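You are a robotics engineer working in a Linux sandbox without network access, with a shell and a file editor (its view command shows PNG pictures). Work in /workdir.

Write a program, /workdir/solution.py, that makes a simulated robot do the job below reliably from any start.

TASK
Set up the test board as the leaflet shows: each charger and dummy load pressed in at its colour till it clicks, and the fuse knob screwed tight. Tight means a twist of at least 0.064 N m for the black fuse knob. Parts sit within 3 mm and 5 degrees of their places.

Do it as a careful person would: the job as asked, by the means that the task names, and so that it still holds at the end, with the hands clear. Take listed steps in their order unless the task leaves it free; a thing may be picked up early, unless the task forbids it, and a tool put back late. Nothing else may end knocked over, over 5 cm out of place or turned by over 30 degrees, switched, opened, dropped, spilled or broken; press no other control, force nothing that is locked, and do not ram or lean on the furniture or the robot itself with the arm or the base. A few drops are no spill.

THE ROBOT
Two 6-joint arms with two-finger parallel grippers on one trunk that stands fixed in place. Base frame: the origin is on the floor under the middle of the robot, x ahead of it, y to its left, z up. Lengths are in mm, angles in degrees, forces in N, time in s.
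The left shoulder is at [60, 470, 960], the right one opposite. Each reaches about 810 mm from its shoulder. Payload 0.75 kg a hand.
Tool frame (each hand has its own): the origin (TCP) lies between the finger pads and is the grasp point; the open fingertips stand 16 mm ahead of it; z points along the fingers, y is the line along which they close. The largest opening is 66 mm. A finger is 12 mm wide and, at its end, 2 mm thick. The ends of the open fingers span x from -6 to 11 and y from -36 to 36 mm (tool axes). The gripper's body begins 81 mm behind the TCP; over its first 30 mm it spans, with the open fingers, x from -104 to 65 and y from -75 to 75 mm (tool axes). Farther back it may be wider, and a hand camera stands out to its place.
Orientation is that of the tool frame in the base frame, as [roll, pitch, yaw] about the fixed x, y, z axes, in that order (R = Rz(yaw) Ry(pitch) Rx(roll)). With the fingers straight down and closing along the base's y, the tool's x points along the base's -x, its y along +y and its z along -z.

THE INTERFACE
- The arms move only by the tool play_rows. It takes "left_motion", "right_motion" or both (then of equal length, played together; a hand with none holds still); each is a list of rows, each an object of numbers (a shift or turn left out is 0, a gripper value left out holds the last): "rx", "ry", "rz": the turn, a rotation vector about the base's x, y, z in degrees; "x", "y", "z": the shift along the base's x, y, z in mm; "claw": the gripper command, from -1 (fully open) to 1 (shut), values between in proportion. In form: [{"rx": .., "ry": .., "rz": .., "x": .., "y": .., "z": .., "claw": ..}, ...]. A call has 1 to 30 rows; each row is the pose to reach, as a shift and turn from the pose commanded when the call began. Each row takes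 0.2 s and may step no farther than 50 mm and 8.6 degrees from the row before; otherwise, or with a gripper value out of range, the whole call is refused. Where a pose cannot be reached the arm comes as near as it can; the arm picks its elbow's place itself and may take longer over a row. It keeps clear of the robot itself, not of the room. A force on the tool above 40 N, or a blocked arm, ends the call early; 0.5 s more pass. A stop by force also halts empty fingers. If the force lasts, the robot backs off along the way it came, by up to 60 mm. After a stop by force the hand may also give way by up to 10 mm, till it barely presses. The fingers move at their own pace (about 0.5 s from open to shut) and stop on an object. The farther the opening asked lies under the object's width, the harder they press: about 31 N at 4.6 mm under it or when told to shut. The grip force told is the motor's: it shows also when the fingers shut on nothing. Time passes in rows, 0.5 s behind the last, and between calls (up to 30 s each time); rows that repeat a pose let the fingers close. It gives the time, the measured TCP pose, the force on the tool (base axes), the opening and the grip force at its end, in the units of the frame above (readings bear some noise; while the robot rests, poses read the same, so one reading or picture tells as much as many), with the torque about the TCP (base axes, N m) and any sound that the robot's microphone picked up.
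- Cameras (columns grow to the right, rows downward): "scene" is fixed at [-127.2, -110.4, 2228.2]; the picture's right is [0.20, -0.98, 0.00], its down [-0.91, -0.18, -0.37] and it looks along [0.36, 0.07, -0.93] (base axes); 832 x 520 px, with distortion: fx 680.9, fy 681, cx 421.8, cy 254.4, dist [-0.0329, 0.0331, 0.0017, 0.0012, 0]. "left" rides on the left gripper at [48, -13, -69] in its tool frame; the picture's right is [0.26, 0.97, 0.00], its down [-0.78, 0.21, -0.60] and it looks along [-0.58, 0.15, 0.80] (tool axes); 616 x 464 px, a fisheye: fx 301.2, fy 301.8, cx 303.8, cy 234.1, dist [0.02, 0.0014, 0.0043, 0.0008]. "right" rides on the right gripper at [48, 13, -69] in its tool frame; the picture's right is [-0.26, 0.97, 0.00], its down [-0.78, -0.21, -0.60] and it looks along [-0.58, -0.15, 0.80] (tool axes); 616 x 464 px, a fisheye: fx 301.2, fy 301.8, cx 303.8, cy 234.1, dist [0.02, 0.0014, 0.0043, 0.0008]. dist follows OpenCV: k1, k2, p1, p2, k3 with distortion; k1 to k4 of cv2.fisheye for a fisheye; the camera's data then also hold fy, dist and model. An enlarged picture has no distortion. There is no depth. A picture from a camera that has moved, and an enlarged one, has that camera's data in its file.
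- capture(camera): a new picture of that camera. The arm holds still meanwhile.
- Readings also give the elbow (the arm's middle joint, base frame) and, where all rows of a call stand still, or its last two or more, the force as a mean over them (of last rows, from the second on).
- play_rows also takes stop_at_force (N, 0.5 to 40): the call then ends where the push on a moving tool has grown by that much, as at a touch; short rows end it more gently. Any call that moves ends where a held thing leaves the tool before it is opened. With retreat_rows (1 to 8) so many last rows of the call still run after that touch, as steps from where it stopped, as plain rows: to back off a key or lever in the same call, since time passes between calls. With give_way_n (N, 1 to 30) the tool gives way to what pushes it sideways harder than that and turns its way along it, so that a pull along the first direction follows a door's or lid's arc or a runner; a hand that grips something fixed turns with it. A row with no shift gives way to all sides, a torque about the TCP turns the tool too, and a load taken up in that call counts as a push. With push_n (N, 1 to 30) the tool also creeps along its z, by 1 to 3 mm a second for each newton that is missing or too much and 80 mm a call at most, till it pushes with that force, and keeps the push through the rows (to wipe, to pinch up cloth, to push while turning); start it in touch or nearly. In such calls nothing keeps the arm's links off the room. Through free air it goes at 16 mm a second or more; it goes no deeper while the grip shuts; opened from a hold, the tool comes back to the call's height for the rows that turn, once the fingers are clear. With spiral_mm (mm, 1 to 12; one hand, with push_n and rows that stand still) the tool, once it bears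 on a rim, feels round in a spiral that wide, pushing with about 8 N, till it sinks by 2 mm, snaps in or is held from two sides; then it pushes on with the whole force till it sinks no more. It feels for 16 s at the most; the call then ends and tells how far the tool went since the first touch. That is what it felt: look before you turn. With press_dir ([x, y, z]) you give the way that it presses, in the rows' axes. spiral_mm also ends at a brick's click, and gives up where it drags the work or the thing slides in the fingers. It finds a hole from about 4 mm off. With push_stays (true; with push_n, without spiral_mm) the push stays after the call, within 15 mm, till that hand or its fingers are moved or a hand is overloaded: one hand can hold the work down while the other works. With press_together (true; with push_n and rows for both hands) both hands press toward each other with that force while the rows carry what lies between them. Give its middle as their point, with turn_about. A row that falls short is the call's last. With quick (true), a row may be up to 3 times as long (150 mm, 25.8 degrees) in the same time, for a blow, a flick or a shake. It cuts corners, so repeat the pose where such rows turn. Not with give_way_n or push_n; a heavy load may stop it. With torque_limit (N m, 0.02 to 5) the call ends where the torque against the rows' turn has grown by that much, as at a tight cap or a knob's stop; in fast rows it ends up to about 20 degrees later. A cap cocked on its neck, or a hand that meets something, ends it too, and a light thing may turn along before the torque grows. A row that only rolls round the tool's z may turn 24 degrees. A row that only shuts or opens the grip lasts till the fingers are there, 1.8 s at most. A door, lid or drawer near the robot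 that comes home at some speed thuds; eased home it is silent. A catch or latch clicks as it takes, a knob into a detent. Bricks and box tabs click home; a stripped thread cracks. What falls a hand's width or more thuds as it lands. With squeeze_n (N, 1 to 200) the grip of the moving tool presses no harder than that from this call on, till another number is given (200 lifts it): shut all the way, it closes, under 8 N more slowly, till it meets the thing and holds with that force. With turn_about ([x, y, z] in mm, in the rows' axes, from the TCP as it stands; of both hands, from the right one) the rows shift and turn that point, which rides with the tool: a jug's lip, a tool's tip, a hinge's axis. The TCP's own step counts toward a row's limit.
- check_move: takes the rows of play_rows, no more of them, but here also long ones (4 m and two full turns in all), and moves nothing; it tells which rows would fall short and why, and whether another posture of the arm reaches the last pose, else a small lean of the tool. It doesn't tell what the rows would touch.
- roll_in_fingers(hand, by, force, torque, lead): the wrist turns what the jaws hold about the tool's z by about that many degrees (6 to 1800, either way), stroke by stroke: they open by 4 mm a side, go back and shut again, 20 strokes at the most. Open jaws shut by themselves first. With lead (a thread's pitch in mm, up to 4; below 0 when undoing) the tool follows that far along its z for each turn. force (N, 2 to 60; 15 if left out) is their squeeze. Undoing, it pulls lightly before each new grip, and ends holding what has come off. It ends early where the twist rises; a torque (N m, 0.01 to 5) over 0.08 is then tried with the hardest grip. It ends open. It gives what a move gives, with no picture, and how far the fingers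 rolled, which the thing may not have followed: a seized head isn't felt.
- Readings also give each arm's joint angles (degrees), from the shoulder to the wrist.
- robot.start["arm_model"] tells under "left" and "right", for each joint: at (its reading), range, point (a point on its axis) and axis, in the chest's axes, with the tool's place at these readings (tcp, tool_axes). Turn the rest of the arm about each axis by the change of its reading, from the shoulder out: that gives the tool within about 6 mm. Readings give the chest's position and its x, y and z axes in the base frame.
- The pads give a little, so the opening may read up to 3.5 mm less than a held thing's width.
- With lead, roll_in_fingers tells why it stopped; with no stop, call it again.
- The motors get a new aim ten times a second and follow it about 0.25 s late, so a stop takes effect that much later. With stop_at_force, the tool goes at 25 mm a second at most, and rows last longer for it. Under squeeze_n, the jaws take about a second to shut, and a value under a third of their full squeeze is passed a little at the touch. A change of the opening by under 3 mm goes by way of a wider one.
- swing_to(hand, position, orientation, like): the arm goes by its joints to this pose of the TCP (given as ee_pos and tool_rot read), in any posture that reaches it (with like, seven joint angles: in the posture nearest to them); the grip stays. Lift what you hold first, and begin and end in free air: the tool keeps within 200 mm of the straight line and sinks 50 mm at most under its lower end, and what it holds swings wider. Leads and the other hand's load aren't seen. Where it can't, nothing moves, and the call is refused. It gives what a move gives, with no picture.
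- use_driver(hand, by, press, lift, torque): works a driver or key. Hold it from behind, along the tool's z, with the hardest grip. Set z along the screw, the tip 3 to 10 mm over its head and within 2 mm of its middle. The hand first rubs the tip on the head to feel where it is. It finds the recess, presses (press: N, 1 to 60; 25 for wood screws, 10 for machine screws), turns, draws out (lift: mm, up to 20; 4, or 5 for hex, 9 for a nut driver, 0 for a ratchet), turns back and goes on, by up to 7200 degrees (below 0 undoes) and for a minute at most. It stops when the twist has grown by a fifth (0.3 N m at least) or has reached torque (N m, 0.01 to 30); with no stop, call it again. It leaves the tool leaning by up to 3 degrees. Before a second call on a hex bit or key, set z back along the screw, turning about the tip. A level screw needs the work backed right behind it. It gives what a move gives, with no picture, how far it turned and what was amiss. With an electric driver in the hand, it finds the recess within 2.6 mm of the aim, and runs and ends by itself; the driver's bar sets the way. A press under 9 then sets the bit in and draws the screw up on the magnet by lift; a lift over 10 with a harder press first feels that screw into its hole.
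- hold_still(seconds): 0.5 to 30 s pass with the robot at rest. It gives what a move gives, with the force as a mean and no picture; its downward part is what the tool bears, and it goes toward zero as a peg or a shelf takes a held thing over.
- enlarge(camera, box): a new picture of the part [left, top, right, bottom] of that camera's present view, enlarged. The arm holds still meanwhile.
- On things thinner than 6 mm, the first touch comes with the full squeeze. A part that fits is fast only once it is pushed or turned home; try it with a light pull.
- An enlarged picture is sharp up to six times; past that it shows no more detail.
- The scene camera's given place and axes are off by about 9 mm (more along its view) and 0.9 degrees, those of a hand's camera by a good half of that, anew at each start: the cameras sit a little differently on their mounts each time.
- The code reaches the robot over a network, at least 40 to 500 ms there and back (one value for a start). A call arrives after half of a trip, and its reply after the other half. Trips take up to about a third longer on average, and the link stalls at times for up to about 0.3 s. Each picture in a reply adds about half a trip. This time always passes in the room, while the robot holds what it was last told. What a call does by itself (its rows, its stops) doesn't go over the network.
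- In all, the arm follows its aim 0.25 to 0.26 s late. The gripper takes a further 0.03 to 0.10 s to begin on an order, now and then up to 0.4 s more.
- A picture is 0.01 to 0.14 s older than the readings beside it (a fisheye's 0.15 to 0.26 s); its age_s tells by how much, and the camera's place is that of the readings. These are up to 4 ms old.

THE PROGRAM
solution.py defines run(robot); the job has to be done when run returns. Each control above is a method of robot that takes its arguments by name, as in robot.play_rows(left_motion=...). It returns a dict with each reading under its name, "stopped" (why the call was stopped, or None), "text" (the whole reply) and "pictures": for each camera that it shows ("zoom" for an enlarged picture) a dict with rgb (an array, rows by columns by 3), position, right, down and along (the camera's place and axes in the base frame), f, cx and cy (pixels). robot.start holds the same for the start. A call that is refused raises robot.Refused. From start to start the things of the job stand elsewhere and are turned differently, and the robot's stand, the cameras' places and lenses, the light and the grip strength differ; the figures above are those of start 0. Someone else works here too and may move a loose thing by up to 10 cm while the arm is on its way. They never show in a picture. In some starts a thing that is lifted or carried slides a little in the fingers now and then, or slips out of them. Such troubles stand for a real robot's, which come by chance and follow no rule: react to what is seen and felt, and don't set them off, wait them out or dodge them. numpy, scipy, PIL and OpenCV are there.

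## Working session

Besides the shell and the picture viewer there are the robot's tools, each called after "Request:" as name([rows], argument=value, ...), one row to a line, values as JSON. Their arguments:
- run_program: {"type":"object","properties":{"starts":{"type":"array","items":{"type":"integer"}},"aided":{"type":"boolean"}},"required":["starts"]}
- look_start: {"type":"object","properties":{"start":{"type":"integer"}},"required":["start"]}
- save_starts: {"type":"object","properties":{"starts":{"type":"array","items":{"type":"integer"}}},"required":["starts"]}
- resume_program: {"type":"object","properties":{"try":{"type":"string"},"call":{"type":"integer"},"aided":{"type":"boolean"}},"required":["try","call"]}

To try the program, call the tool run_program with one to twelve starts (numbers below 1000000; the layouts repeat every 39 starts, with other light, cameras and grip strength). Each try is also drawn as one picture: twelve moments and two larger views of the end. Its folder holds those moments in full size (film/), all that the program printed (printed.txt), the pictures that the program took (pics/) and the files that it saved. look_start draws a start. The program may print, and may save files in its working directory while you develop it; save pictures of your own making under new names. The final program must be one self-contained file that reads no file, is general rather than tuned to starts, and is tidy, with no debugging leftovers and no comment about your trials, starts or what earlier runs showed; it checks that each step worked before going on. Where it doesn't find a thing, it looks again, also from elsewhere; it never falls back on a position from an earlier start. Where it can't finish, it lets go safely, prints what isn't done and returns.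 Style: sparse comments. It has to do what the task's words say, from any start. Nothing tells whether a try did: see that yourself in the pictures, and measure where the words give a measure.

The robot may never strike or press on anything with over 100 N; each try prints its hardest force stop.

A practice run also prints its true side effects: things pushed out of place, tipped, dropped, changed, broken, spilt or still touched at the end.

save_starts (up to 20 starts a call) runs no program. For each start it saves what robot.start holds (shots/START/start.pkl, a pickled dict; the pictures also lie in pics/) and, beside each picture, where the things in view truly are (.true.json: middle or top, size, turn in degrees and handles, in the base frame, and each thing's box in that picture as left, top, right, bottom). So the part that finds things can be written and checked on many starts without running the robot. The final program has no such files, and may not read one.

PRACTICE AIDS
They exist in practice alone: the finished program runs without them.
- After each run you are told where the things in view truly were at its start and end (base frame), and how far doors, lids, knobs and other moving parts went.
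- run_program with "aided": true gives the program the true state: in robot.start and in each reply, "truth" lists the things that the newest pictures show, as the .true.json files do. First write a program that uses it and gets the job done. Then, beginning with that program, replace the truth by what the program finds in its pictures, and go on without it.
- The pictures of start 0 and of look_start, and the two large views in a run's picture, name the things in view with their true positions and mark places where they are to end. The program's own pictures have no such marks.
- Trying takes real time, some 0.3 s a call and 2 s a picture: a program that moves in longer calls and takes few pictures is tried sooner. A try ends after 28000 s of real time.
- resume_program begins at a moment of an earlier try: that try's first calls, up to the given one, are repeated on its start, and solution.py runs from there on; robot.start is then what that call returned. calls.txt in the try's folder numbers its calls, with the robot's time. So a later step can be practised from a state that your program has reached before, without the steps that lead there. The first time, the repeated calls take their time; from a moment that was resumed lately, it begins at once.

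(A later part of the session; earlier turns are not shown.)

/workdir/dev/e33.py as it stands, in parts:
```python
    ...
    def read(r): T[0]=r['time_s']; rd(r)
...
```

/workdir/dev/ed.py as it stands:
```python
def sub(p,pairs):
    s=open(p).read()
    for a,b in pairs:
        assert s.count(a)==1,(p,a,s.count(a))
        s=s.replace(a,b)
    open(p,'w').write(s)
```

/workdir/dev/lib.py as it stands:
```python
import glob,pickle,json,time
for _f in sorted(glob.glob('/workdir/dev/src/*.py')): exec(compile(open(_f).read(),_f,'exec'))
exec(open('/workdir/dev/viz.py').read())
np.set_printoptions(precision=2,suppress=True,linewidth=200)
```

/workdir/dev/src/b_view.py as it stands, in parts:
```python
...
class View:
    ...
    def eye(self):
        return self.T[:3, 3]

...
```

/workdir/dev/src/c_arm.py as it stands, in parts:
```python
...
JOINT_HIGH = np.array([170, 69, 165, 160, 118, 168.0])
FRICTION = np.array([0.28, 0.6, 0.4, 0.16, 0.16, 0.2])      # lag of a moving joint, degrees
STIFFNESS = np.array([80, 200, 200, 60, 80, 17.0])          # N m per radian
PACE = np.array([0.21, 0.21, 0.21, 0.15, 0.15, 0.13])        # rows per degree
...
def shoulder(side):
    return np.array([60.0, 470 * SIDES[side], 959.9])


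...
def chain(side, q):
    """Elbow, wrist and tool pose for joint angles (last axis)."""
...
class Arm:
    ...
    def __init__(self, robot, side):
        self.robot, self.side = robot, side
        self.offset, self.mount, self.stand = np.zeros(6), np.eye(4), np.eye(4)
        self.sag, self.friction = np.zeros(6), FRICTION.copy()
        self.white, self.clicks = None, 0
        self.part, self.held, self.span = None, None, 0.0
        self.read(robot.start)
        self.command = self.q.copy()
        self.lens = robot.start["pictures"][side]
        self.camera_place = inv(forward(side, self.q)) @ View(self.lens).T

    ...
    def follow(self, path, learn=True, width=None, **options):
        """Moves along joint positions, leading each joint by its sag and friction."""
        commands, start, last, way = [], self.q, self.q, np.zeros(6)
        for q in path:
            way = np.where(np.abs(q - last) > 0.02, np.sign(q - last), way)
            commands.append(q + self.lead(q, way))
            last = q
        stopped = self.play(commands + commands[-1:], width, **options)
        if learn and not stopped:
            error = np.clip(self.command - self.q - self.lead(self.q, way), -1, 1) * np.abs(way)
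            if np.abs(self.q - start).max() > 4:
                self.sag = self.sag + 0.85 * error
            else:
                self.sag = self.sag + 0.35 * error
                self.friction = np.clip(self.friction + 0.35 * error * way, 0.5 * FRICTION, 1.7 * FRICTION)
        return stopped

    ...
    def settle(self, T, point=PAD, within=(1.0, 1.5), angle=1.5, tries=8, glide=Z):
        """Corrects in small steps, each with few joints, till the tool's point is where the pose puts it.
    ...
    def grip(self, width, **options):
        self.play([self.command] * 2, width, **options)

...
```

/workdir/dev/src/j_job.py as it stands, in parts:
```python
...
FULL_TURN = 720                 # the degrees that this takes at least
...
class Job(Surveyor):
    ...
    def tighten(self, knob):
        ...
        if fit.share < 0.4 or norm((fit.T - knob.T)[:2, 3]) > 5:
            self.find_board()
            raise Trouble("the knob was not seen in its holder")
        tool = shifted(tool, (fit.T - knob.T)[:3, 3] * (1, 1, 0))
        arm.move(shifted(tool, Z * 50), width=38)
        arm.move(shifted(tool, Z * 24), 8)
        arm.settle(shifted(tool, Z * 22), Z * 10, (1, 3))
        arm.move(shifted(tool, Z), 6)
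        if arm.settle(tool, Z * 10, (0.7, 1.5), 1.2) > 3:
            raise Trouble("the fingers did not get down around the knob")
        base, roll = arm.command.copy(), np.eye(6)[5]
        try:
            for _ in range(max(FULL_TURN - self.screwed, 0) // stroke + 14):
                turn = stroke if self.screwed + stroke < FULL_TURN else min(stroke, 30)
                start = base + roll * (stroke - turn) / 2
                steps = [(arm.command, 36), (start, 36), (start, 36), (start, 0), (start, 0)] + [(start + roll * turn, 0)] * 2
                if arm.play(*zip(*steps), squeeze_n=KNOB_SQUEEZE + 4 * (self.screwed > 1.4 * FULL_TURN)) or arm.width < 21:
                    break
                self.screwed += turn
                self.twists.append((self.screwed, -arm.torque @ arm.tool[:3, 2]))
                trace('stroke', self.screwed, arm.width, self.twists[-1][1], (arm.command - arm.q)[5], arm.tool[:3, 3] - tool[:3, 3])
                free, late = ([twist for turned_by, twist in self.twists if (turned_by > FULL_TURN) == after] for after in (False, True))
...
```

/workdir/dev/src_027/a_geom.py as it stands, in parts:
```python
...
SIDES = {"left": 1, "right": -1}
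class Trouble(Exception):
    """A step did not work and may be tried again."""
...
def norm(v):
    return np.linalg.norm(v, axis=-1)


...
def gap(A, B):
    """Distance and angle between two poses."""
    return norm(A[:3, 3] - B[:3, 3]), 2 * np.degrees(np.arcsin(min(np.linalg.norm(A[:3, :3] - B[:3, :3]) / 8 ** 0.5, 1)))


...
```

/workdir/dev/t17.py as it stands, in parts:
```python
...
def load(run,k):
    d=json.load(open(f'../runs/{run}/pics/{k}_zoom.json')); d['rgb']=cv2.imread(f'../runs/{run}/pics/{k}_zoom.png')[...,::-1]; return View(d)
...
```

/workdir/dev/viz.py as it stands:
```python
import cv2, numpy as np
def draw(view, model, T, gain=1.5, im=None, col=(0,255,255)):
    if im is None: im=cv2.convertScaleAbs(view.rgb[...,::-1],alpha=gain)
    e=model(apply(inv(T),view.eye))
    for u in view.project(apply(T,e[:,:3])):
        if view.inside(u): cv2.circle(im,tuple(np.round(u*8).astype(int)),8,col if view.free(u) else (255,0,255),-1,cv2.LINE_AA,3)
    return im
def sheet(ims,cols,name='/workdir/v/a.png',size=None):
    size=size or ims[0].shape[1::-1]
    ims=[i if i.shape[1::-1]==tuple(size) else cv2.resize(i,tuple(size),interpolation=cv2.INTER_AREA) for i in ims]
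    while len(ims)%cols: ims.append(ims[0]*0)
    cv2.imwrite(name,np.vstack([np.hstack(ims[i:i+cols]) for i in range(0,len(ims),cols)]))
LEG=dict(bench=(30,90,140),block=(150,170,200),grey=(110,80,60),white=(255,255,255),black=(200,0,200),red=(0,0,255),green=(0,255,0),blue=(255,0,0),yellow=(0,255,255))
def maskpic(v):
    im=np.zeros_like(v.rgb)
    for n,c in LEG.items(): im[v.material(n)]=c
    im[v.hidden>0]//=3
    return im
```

```bash
cd /workdir; cat dev/x_trace.py; ls runs
```

```text
import os
np.set_printoptions(precision=2,suppress=True,linewidth=250)
_log=open('trace.txt','w')
def _f(v):
    if isinstance(v,(float,np.floating)): return f'{v:.2f}'
    if isinstance(v,tuple): return '('+' '.join(map(_f,v))+')'
    return ' '.join(str(v).split())
def trace(*a): print(_calls[0],*map(_f,a),file=_log,flush=True)
_calls=[0]; _read=Arm.read
def _r(self,reply):
    _calls[0]=round(reply['time_s'])
    if reply.get('stopped'): trace('STOP',reply['stopped'])
    _read(self,reply)
Arm.read=_r
_call=Arm.call
def _c(self,control,**k):
    reply=_call(self,control,**k); h=[r for r in reply['text'].splitlines() if r.startswith('heard')]
    if h: trace('SOUND',h)
    return reply
Arm.call=_c
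_rec=Job.recover
def _rc(self):
    import sys; trace('TROUBLE',sys.exc_info()[1]); _rec(self)
Job.recover=_rc

import pickle,zlib,time as _time
_t0=_time.time(); _n=[0]
def _dump(job,name):
    robots=[a.robot for a in job.arms]; keep=[a.lens for a in job.arms]
    for a in job.arms: a.robot=None; a.lens={**a.lens,'rgb':np.zeros((464,616,3),np.uint8)}
    def plain(o): return o
    class P(pickle.Pickler):
        def persistent_id(self,o):
            if isinstance(o,Kind): return 'K'+o.name
            if isinstance(o,type) and o.__name__ in('Job','Arm','Bench','Part','View','Grasps'): return 'C'+o.__name__
    import io; b=io.BytesIO(); P(b).dump(job); open(name,'wb').write(zlib.compress(b.getvalue(),1))
    for a,r,k in zip(job.arms,robots,keep): a.robot=r; a.lens=k
def load_job(name):
    import io
    class U(pickle.Unpickler):
        def persistent_load(self,p): return globals()[p[1:].upper() if p[0]=='K' else p[1:]]
    return U(io.BytesIO(zlib.decompress(open(name,'rb').read()))).load()
_adv=Job.advance
def _a(self,parts):
    _dump(self,f'job{_calls[0]}.pkl'); trace('--- advance wall',round(_time.time()-_t0),'cpu',round(_time.process_time())); return _adv(self,parts)
Job.advance=_a
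_look=Arm.look; _views=[]
def _l(self,points):
    v=_look(self,points); P=self.part
    _views.append(dict(t=_calls[0],side=self.side,q=self.q,width=self.width,T=v.T,f=v.f,centre=v.centre,white=self.white,tool=self.tool,told=v.told,held=self.held,part=P and P.name)); pickle.dump(_views,open('views.pkl','wb')); return v
Arm.look=_l

_play=Arm.play; _plays=[]
def _p(self,commands,width=None,**k):
    import sys
    rec=dict(side=self.side,q0=self.q.copy(),c0=self.command.copy(),cs=np.array(commands),sag=self.sag.copy(),fr=self.friction.copy(),who=[sys._getframe(i).f_code.co_name for i in range(1,5)],held=self.part and self.part.name)
    out=_play(self,commands,width,**k); rec.update(t=_calls[0],q=self.q.copy(),stop=out,force=self.force,torque=self.torque,joints=_last[0][self.side+'_joint angles'] if _last[0] else None); _plays.append(rec)
    if len(_plays)%10==0: pickle.dump(_plays,open('plays.pkl','wb'))
    return out
Arm.play=_p
_last=[None]; _r2=Arm.read
def _r3(self,reply):
    _last[0]=reply if self.side+'_joint angles' in reply else None; _r2(self,reply)
Arm.read=_r3
002_start1
004_start0
005_start0
006_start0
007_start0
007_start12
007_start2
008_start0
009_start0
010_start0
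011_start0
012_start0
013_start0
014_start0
015_start0
016_start0
017_start0
018_start20
019_start20
020_start40
020_start41
020_start42
020_start43
020_start44
020_start45
020_start46
020_start47
020_start49
020_start52
020_start54
020_start60
021_start41
021_start44
022_start41
022_start43
022_start44
022_start54
023_start41
023_start47
023_start54
023_start58
023_start74
024_start25
025_start25
026_start2
027_start85
028_start98
029_start82
030_start82
031_start82
032_start112
033_start121
034_start121
```

```bash
cd /workdir/dev; cat t60.py; cat t61.py | head -60; ls ../runs/033_start121 | head -40; ls ../runs/032_start112 | head -30
```

```text
exec(open('/workdir/dev/lib.py').read())
import sys
np.set_printoptions(precision=2,suppress=True,linewidth=250,floatmode='fixed',sign=' ')
P=pickle.load(open(sys.argv[1]+'/plays.pkl','rb'))
for p in P:
    if float(sys.argv[2])<=p['t']<=float(sys.argv[3]):
        c=p['cs'][-1]; 
        print(p['t'],'/'.join(w[:6] for w in p['who'][2:]).ljust(14),'moved',np.clip(p['q']-p['q0'],-9.9,9.9),'c-q',c-p['q'],'sag',p['sag'],'fr',p['fr'][:5])
exec(open('/workdir/dev/lib.py').read())
import sys
np.set_printoptions(precision=2,suppress=True,linewidth=250,floatmode='fixed',sign=' ')
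P=pickle.load(open(sys.argv[1]+'/plays.pkl','rb'))
D=np.array([np.delete(p['joints'],2)-p['q'] for p in P if p['joints']]); print(D.mean(0),D.std(0))
im=np.full((1200,1500,3),255,np.uint8); tmax=P[-1]['t']
for j in range(6):
    for g in range(-2,2): cv2.line(im,(0,int(200*j+70-g*45)),(1500,int(200*j+70-g*45)),(0,0,0) if g==0 else (210,210,210),1)
for p in P:
    free=not any(w in('haul','press','relax','sink','reseat') for w in p['who']) and p['who'][0]=='follow'
    if not free: continue
    m=p['q']-p['q0']; e=p['cs'][-1]-p['q']; cs=np.vstack([p['c0'],p['cs']]); 
    cv2.circle(im,(int(p['t']/tmax*1490),3),2,(0,160,0) if p['side']=='left' else (0,0,0),-1)
    for j in range(6):
        big=np.abs(m).max()>4
        d=np.diff(cs[:,j]); d=d[np.abs(d)>.05]; w=np.sign(d[-1]) if big and len(d) else np.sign(m[j])*(abs(m[j])>.12)
        cv2.circle(im,(int(p['t']/tmax*1490),int(200*j+70-e[j]*45)),4 if big else 2,{1:(0,0,255),-1:(255,0,0),0:(150,150,150)}[w],1 if big else -1)
cv2.imwrite('/workdir/v/a.png',im)
calls.txt
film
film.png
job174.pkl
job270.pkl
job287.pkl
job310.pkl
job323.pkl
job361.pkl
job393.pkl
job439.pkl
job475.pkl
job521.pkl
job545.pkl
job589.pkl
job699.pkl
job731.pkl
job760.pkl
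job792.pkl
job824.pkl
job97.pkl
pics
plays.pkl
printed.txt
solution.py
trace.txt
views.pkl
calls.txt
film
film.png
job168.pkl
job258.pkl
job279.pkl
job322.pkl
job371.pkl
job403.pkl
job436.pkl
job480.pkl
job522.pkl
job560.pkl
job606.pkl
job647.pkl
job674.pkl
job720.pkl
job759.pkl
job94.pkl
pics
printed.txt
solution.py
trace.txt
views.pkl
```

```bash
cd /workdir/dev; cat > t70.py <<'E'
exec(open('/workdir/dev/lib.py').read())
import sys
np.set_printoptions(precision=2,suppress=True,linewidth=250,floatmode='fixed',sign=' ')
D=[]
for r in sys.argv[1:]:
  P=pickle.load(open(r+'/plays.pkl','rb'))
  for p in P:
    if p['who'][0]!='follow' or p['stop'] or any(w in('enter','sink') and p['who'][2]!='settle' for w in p['who']): continue
    side=p['side']; c=p['cs'][-1]; out=norm((chain(side,p['q'])[1]-shoulder(side))[:2])/400-1
    def lead(way): return p['sag']+way*p['fr']+np.eye(6)[1]*.68*out*(.55*way-1)
    if len(p['cs'])==2:
        way=np.zeros(6)
        for w in(1,-1):
            way=np.where(w*(c-lead(w)-p['q0'])>.02,w,way)
    else:
        cs=np.vstack([p['c0'],p['cs']]); way=np.zeros(6)
        for j in range(6):
            d=np.diff(cs[:,j]); d=d[np.abs(d)>.02]; way[j]=np.sign(d[-1]) if len(d) else 0
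    e=c-p['q']-np.eye(6)[1]*.68*out*(.55*way-1)
    D.append((r,side,p['q'],way,e,np.abs(p['q']-p['q0']).max(),p['who'][2],p['held'],p['t']))
print(len(D))
def ev(gb,gs,gf,F0,show=False):
    S={};res=[]
    for r,side,q,way,e,mv,who,held,t in D:
        sag,fr=S.get((r,side),(np.zeros(6),F0.copy()))
        err=np.clip(e-sag-way*fr,-1,1)*np.abs(way)
        if mv<=4 and who=='settle': res.append(np.where(way!=0,err,np.nan))
        if mv>4: sag=sag+gb*err
        else: sag=sag+gs*err; fr=np.clip(fr+gf*err*way,0*F0,1.7*FRICTION)
        S[r,side]=sag,fr
    return np.sqrt(np.nanmean(np.array(res)**2,0))
for g in [(.85,.35,.35),(.6,.35,.2),(.6,.25,.1),(.4,.25,.1),(.4,.2,.05),(.25,.15,.05),(.25,.15,0),(.15,.1,.05),(.1,.1,0),(.5,.5,0),(.5,.35,0),(0,.2,.05),(0,.35,.05)]:
    print(g,ev(*g,FRICTION),ev(*g,FRICTION*[1,1,1,.3,.3,1]),ev(*g,FRICTION*[.6,.8,.6,0,0,.5]))
E
python3 t70.py ../runs/033_start121
```

```text
323
(0.85, 0.35, 0.35) [ 0.26  0.23  0.48  0.33  0.32  0.29] [ 0.26  0.23  0.48  0.33  0.32  0.29] [ 0.26  0.23  0.48  0.33  0.32  0.29]
(0.6, 0.35, 0.2) [ 0.31  0.21  0.44  0.31  0.30  0.25] [ 0.31  0.21  0.44  0.31  0.30  0.25] [ 0.31  0.22  0.44  0.31  0.30  0.26]
(0.6, 0.25, 0.1) [ 0.28  0.21  0.43  0.31  0.29  0.24] [ 0.28  0.21  0.43  0.31  0.29  0.24] [ 0.30  0.22  0.45  0.31  0.29  0.24]
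(0.4, 0.25, 0.1) [ 0.26  0.21  0.41  0.31  0.28  0.24] [ 0.26  0.21  0.41  0.31  0.28  0.24] [ 0.29  0.22  0.43  0.31  0.28  0.24]
(0.4, 0.2, 0.05) [ 0.22  0.22  0.41  0.32  0.27  0.24] [ 0.22  0.22  0.41  0.31  0.27  0.24] [ 0.29  0.23  0.43  0.31  0.28  0.24]
(0.25, 0.15, 0.05) [ 0.18  0.22  0.41  0.32  0.27  0.24] [ 0.18  0.22  0.41  0.32  0.27  0.24] [ 0.25  0.23  0.42  0.32  0.27  0.25]
(0.25, 0.15, 0) [ 0.13  0.23  0.40  0.33  0.26  0.26] [ 0.13  0.23  0.40  0.32  0.27  0.26] [ 0.27  0.28  0.46  0.33  0.28  0.31]
(0.15, 0.1, 0.05) [ 0.13  0.23  0.41  0.32  0.27  0.26] [ 0.13  0.23  0.41  0.32  0.27  0.26] [ 0.20  0.24  0.43  0.32  0.27  0.26]
(0.1, 0.1, 0) [ 0.06  0.24  0.41  0.32  0.27  0.27] [ 0.06  0.24  0.41  0.32  0.27  0.27] [ 0.20  0.29  0.46  0.33  0.29  0.32]
(0.5, 0.5, 0) [ 0.17  0.22  0.41  0.33  0.29  0.26] [ 0.17  0.22  0.41  0.32  0.29  0.26] [ 0.28  0.27  0.45  0.33  0.31  0.33]
(0.5, 0.35, 0) [ 0.18  0.22  0.41  0.32  0.28  0.25] [ 0.18  0.22  0.41  0.31  0.29  0.25] [ 0.29  0.27  0.46  0.32  0.30  0.32]
(0, 0.2, 0.05) [ 0.17  0.26  0.44  0.32  0.29  0.26] [ 0.17  0.26  0.44  0.32  0.29  0.26] [ 0.23  0.28  0.47  0.32  0.29  0.27]
(0, 0.35, 0.05) [ 0.14  0.24  0.42  0.33  0.29  0.26] [ 0.14  0.24  0.42  0.32  0.29  0.26] [ 0.24  0.26  0.45  0.32  0.29  0.26]
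```

```bash
cd /workdir/dev; cat >> t70.py <<'E'
for side in SIDES:
  for j in range(6):
    for name,sel in (('big',lambda d:d[5]>4),('small',lambda d:d[5]<=4)):
        s=f'{side} j{j} {name:6s}'
        for w in(1,-1,0):
            v=np.array([d[4][j] for d in D if d[1]==side and sel(d) and d[3][j]==w])
            s+=f' | w{w:2d} n{len(v):3d} '+(f'{np.median(v):5.2f} sd {1.48*np.median(abs(v-np.median(v))):.2f} {v.std():.2f}' if len(v) else ' '*18)
        print(s)
E
python3 t70.py ../runs/033_start121 | tail -24
```

```text
left j0 big    | w 1 n 33  0.23 sd 0.23 0.27 | w-1 n 38 -0.08 sd 0.22 0.19 | w 0 n 10  0.06 sd 0.09 0.08
left j0 small  | w 1 n 14  0.26 sd 0.14 0.12 | w-1 n 14 -0.05 sd 0.17 0.18 | w 0 n 72  0.05 sd 0.10 0.10
left j1 big    | w 1 n 45 -0.31 sd 0.27 0.24 | w-1 n 36 -1.53 sd 0.35 0.35 | w 0 n  0                   
left j1 small  | w 1 n 38 -0.26 sd 0.28 0.23 | w-1 n 17 -1.91 sd 0.23 0.20 | w 0 n 45 -1.01 sd 0.14 0.15
left j2 big    | w 1 n 39 -0.20 sd 0.35 0.42 | w-1 n 42 -1.03 sd 0.37 0.40 | w 0 n  0                   
left j2 small  | w 1 n 27 -0.42 sd 0.32 0.32 | w-1 n 26 -1.17 sd 0.55 0.49 | w 0 n 47 -0.65 sd 0.39 0.37
left j3 big    | w 1 n 37  0.15 sd 0.21 0.29 | w-1 n 44 -0.08 sd 0.36 0.32 | w 0 n  0                   
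left j3 small  | w 1 n 40  0.15 sd 0.39 0.34 | w-1 n 42 -0.06 sd 0.37 0.36 | w 0 n 18  0.03 sd 0.17 0.18
left j4 big    | w 1 n 39  0.11 sd 0.26 0.34 | w-1 n 42 -0.02 sd 0.37 0.32 | w 0 n  0                   
left j4 small  | w 1 n 26 -0.07 sd 0.47 0.40 | w-1 n 40 -0.05 sd 0.28 0.30 | w 0 n 34 -0.05 sd 0.45 0.33
left j5 big    | w 1 n 44  0.25 sd 0.38 0.39 | w-1 n 37 -0.29 sd 0.37 0.34 | w 0 n  0                   
left j5 small  | w 1 n 41  0.32 sd 0.25 0.32 | w-1 n 40 -0.16 sd 0.34 0.38 | w 0 n 19  0.01 sd 0.23 0.37
right j0 big    | w 1 n 27  0.25 sd 0.21 0.21 | w-1 n 24 -0.03 sd 0.26 0.29 | w 0 n  5 -0.04 sd 0.10 0.12
right j0 small  | w 1 n  7  0.33 sd 0.05 0.16 | w-1 n 12 -0.27 sd 0.16 0.16 | w 0 n 67 -0.04 sd 0.21 0.16
right j1 big    | w 1 n 24 -0.47 sd 0.27 0.32 | w-1 n 32 -1.62 sd 0.33 0.28 | w 0 n  0                   
right j1 small  | w 1 n 40 -0.56 sd 0.21 0.26 | w-1 n 12 -1.89 sd 0.21 0.31 | w 0 n 34 -1.25 sd 0.31 0.26
right j2 big    | w 1 n 27 -0.06 sd 0.35 0.40 | w-1 n 29 -1.00 sd 0.48 0.55 | w 0 n  0                   
right j2 small  | w 1 n 31  0.03 sd 0.35 0.45 | w-1 n 18 -0.78 sd 0.35 0.47 | w 0 n 37 -0.49 sd 0.23 0.34
right j3 big    | w 1 n 31  0.05 sd 0.14 0.16 | w-1 n 22 -0.07 sd 0.20 0.20 | w 0 n  3  0.11 sd 0.12 0.11
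right j3 small  | w 1 n 32  0.16 sd 0.20 0.17 | w-1 n 24 -0.15 sd 0.17 0.18 | w 0 n 30 -0.14 sd 0.16 0.15
right j4 big    | w 1 n 28  0.15 sd 0.28 0.30 | w-1 n 28 -0.18 sd 0.34 0.35 | w 0 n  0                   
right j4 small  | w 1 n 13  0.04 sd 0.38 0.27 | w-1 n 45 -0.17 sd 0.26 0.31 | w 0 n 28 -0.15 sd 0.27 0.27
right j5 big    | w 1 n 28  0.36 sd 0.34 0.35 | w-1 n 28 -0.31 sd 0.27 0.28 | w 0 n  0                   
right j5 small  | w 1 n 28  0.30 sd 0.27 0.20 | w-1 n 33 -0.39 sd 0.17 0.18 | w 0 n 25  0.10 sd 0.09 0.10
```

```bash
cd /workdir/dev; cat >> t70.py <<'E'
print()
for d in D:
    if d[6]=='settle' and d[3][0]!=0: print(d[8],d[1],d[3],d[4],d[2])
E
python3 t70.py ../runs/033_start121 | tail -n +40
```

```text
403 left [-1.00  0.00  0.00 -1.00  0.00 -1.00] [-0.27 -0.49 -0.55  0.24  0.13 -0.49] [-16.92  23.10 135.50 -83.96  48.78 -26.50]
```

```bash
cd /workdir/dev; cat > /tmp/p.py <<'E'
from ed import sub
sub('src/c_arm.py',[('''            if np.abs(self.q - start).max() > 4:
                self.sag = self.sag + 0.85 * error
            else:
                self.sag = self.sag + 0.35 * error
                self.friction = np.clip(self.friction + 0.35 * error * way, 0.5 * FRICTION, 1.7 * FRICTION)
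''','''            self.sag = self.sag + (0.45 if np.abs(self.q - start).max() > 4 else 0.25) * error
            self.friction = np.clip(self.friction + 0.07 * error * way, 0.5 * FRICTION, 1.7 * FRICTION)
'''),
('FRICTION = np.array([0.28, 0.6, 0.4, 0.16, 0.16, 0.2]) ','FRICTION = np.array([0.22, 0.65, 0.42, 0.13, 0.1, 0.28])'),
('self.sag, self.friction = np.zeros(6), FRICTION.copy()','self.sag, self.friction = SAG.copy(), FRICTION.copy()'),
('STIFFNESS =','SAG = np.array([0, -1.0, -0.55, 0, 0, 0])\nSTIFFNESS ='),
])
sub('src/j_job.py',[('base, roll = arm.command.copy(), np.eye(6)[5]','base, roll = arm.q + arm.lead(arm.q), np.eye(6)[5]')])
E
PYTHONPATH=. python3 /tmp/p.py; grep -n "FRICTION\|SAG" src/c_arm.py; grep -n "stroke" ../runs/033_start121/trace.txt | head -30; grep -n "stroke" ../runs/032_start112/trace.txt | head -30
```

```text
7:FRICTION = np.array([0.22, 0.65, 0.42, 0.13, 0.1, 0.28])     # lag of a moving joint, degrees
8:SAG = np.array([0, -1.0, -0.55, 0, 0, 0])
102:        self.sag, self.friction = SAG.copy(), FRICTION.copy()
203:            self.friction = np.clip(self.friction + 0.07 * error * way, 0.5 * FRICTION, 1.7 * FRICTION)
220:896 stroke 42 25.10 0.10 0.35 [-0.42 -0.78 -0.07]
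221:899 stroke 84 25.20 0.12 0.30 [-0.62 -0.98 -0.36]
222:902 stroke 126 24.80 0.14 0.26 [-0.7 -0.58 1.74]
223:906 stroke 168 24.80 0.13 0.42 [-0.51 -0.27 2. ]
224:909 stroke 210 24.80 0.11 0.35 [-0.09 0.53 3.69]
225:913 stroke 252 24.80 0.18 0.56 [0.23 0.62 6.11]
226:917 stroke 294 24.80 0.11 0.64 [0.33 1.03 5.59]
227:920 stroke 336 24.90 0.09 0.29 [0.02 0.63 4. ]
228:924 stroke 378 24.90 0.14 0.35 [-0.09 0.23 2.71]
229:928 stroke 420 24.90 0.11 0.44 [-0.29 -0.38 2.53]
230:931 stroke 462 25.00 0.15 0.29 [-0.52 -0.67 1.31]
231:935 stroke 504 25.00 0.14 0.53 [-0.28 -0.38 4.53]
232:938 stroke 546 25.00 0.10 0.22 [-0.08 0.63 4.11]
233:942 stroke 588 25.00 0.14 0.56 [0.03 1.23 4.1 ]
234:945 stroke 630 25.00 0.16 0.74 [-0.08 0.83 3.79]
235:949 stroke 672 25.00 0.13 0.67 [-0.08 0.62 4.6 ]
236:952 stroke 714 25.00 0.25 0.72 [-0.28 0.53 3.61]
237:956 stroke 744 24.80 0.30 0.98 [-0.4 0.03 3.21]
238:960 stroke 774 24.80 0.25 0.81 [-0.39 0.23 3.21]
239:963 stroke 804 24.80 0.27 0.96 [-0.4 0.43 3.19]
240:966 stroke 834 24.80 0.23 0.70 [0.46 3.34 6.84]
186:798 stroke 84 24.90 0.20 0.55 [-0.17 0.48 -0.79]
187:802 stroke 168 24.80 0.18 0.45 [-0.16 0.48 -0.98]
188:807 stroke 252 24.80 0.18 0.55 [-0.06 0.28 -0.88]
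189:812 stroke 336 25.00 0.11 0.34 [-0.25 0.58 -1.07]
190:816 stroke 420 25.00 0.14 0.56 [ 0.32 -0.33 -0.91]
191:821 stroke 504 24.90 0.11 0.56 [-0.26 0.38 -1.18]
192:826 stroke 588 24.90 0.13 0.25 [ 0.03 0.08 -1.29]
193:830 stroke 672 25.00 0.17 0.75 [ 0.04 0.08 -0.68]
194:834 stroke 702 24.80 0.15 0.80 [-0.36 0.18 -0.68]
195:838 stroke 732 24.80 0.14 0.74 [-0.26 0.18 -0.68]
196:842 stroke 762 25.20 0.30 1.13 [-0.06 0.18 -0.68]
197:846 stroke 792 25.20 0.34 1.24 [-0.37 0.48 -0.47]
198:850 stroke 822 25.20 0.34 0.79 [ 0.01 0.27 -0.69]
```

```bash
cd /workdir/dev; cat > /tmp/p.py <<'E'
from ed import sub
sub('src/j_job.py',[('''        if arm.settle(tool, Z * 10, (0.7, 1.5), 1.2) > 3:
            raise Trouble("the fingers did not get down around the knob")
        base, roll = arm.q + arm.lead(arm.q), np.eye(6)[5]
        try:
            for _ in range(max(FULL_TURN - self.screwed, 0) // stroke + 14):
''','''        base, roll = None, np.eye(6)[5]
        try:
            for _ in range(max(FULL_TURN - self.screwed, 0) // stroke + 14):
                if base is None or gap(arm.tool, tool)[0] > 4:
                    arm.grip(38)
                    if arm.settle(tool, Z * 10, (0.7, 1.5), 1.2) > 3:
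                        raise Trouble("the fingers did not get down around the knob")
                    base = arm.q + arm.lead(arm.q)
''')])
E
PYTHONPATH=. python3 /tmp/p.py; ./build.sh x_trace.py; cat m_all.sh; ./m_all.sh 26 8 29 38 2>&1 | tail -30
```

```text
2133 ../solution.py
#!/bin/bash
# m_all.sh ARGS : two mock processes
cd /workdir/dev; export OMP_NUM_THREADS=1 OPENBLAS_NUM_THREADS=1
echo "$@" | tr ' ' '\n' | xargs -P 2 -n 1 python3 m_run.py 2>&1 | sed "s/, 'The board is set up.': 1//; s/{'The board is set up.': 1}//" > /tmp/mk/all.txt; sort -n /tmp/mk/all.txt | cut -c1-330
8 OK  cpu 42 t 843 pics 55 tows 3 grips 17  
26 OK  cpu 40 t 777 pics 53 tows 2 grips 16  
29 OK  cpu 46 t 715 pics 52 tows 2 grips 16 {'block': 1} {'there is no way to mount blue charger': 1}
38 OK  cpu 35 t 719 pics 51 tows 1 grips 14  {'black knob did not go home': 2}
```

Request:
run_program(starts=[143])

```text
start 143: the program ran to its end; ended at 863 s after 420 calls; force stops 0; side effects: none; picture: runs/035_start143/film.png
truly, at the start (base frame, mm): test board middle [595.0, 68.0, 772.0], turned 50.0 degrees; red charger middle [610.0, 316.0, 788.0], turned -90.0 degrees; red dummy load middle [503.0, -282.0, 792.0], turned -112.0 degrees; white charger middle [455.0, 385.0, 762.0], turned -87.0 degrees; white dummy load middle [651.0, -269.0, 792.0], turned -112.0 degrees; blue charger middle [763.0, 301.0, 762.0], turned 2.0 degrees; blue dummy load middle [528.0, -219.0, 792.0], turned -112.0 degrees; yellow charger middle [541.0, 461.0, 762.0], turned 57.0 degrees; yellow dummy load middle [564.0, -307.0, 792.0], turned -112.0 degrees; green charger middle [544.0, 316.0, 788.0], turned -90.0 degrees; green dummy load middle [589.0, -244.0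, 792.0], turned -112.0 degrees; black fuse knob middle [748.0, -274.0, 769.0], turned -156.0 degrees; charger block middle [610.0, 350.0, 763.0], turned -90.0 degrees
truly, at the end (base frame, mm): test board middle [399.0, -181.0, 772.0], turned 65.0 degrees; red charger middle [327.0, -313.0, 808.0], turned -115.0 degrees; red dummy load middle [327.0, -312.0, 855.0], turned -115.0 degrees; white charger middle [352.0, -258.0, 808.0], turned -115.0 degrees; white dummy load middle [352.0, -258.0, 855.0], turned -115.0 degrees; blue charger middle [378.0, -204.0, 808.0], turned 65.0 degrees; blue dummy load middle [378.0, -204.0, 855.0], turned -115.0 degrees; yellow charger middle [403.0, -149.0, 807.0], turned -115.0 degrees; yellow dummy load middle [403.0, -149.0, 855.0], turned -115.0 degrees; green charger middle [428.0, -95.0, 808.0], turned -115.0 degrees; green dummy load middle [428.0, -95.0, 855.0], turned -115.0 degrees; black fuse knob middle [455.0, -38.0, 795.0], turned 167.0 degrees; free end of the full spare tape roll middle [424.0, 740.0, 984.0], turned to 0.0 degrees (shut -10.0, open 178.0); full spare tape roll middle [410.0, 800.0, 984.0], turned -90.0 degrees
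truly, parts that move: free end of the full spare tape roll turns from -10 (shut) to 178 (open) degrees: 0 at the start, 0 to 0 on the way, 0 at the end; flat adapter box lid turns from 0 (shut) to 170 (open) degrees: -0 at the start, -0 to -0 on the way, -0 at the end; gashed adapter box lid turns from 0 (shut) to 170 (open) degrees: -0 at the start, -0 to -0 on the way, -0 at the end; long box lid turns from 0 (shut) to 170 (open) degrees: -0 at the start, -0 to -0 on the way, -0 at the end; small flat box lid turns from 0 (shut) to 170 (open) degrees: -0 at the start, -0 to -0 on the way, -0 at the end
Trying again: the fingers did not get down around the blue charger
The board is set up.
```

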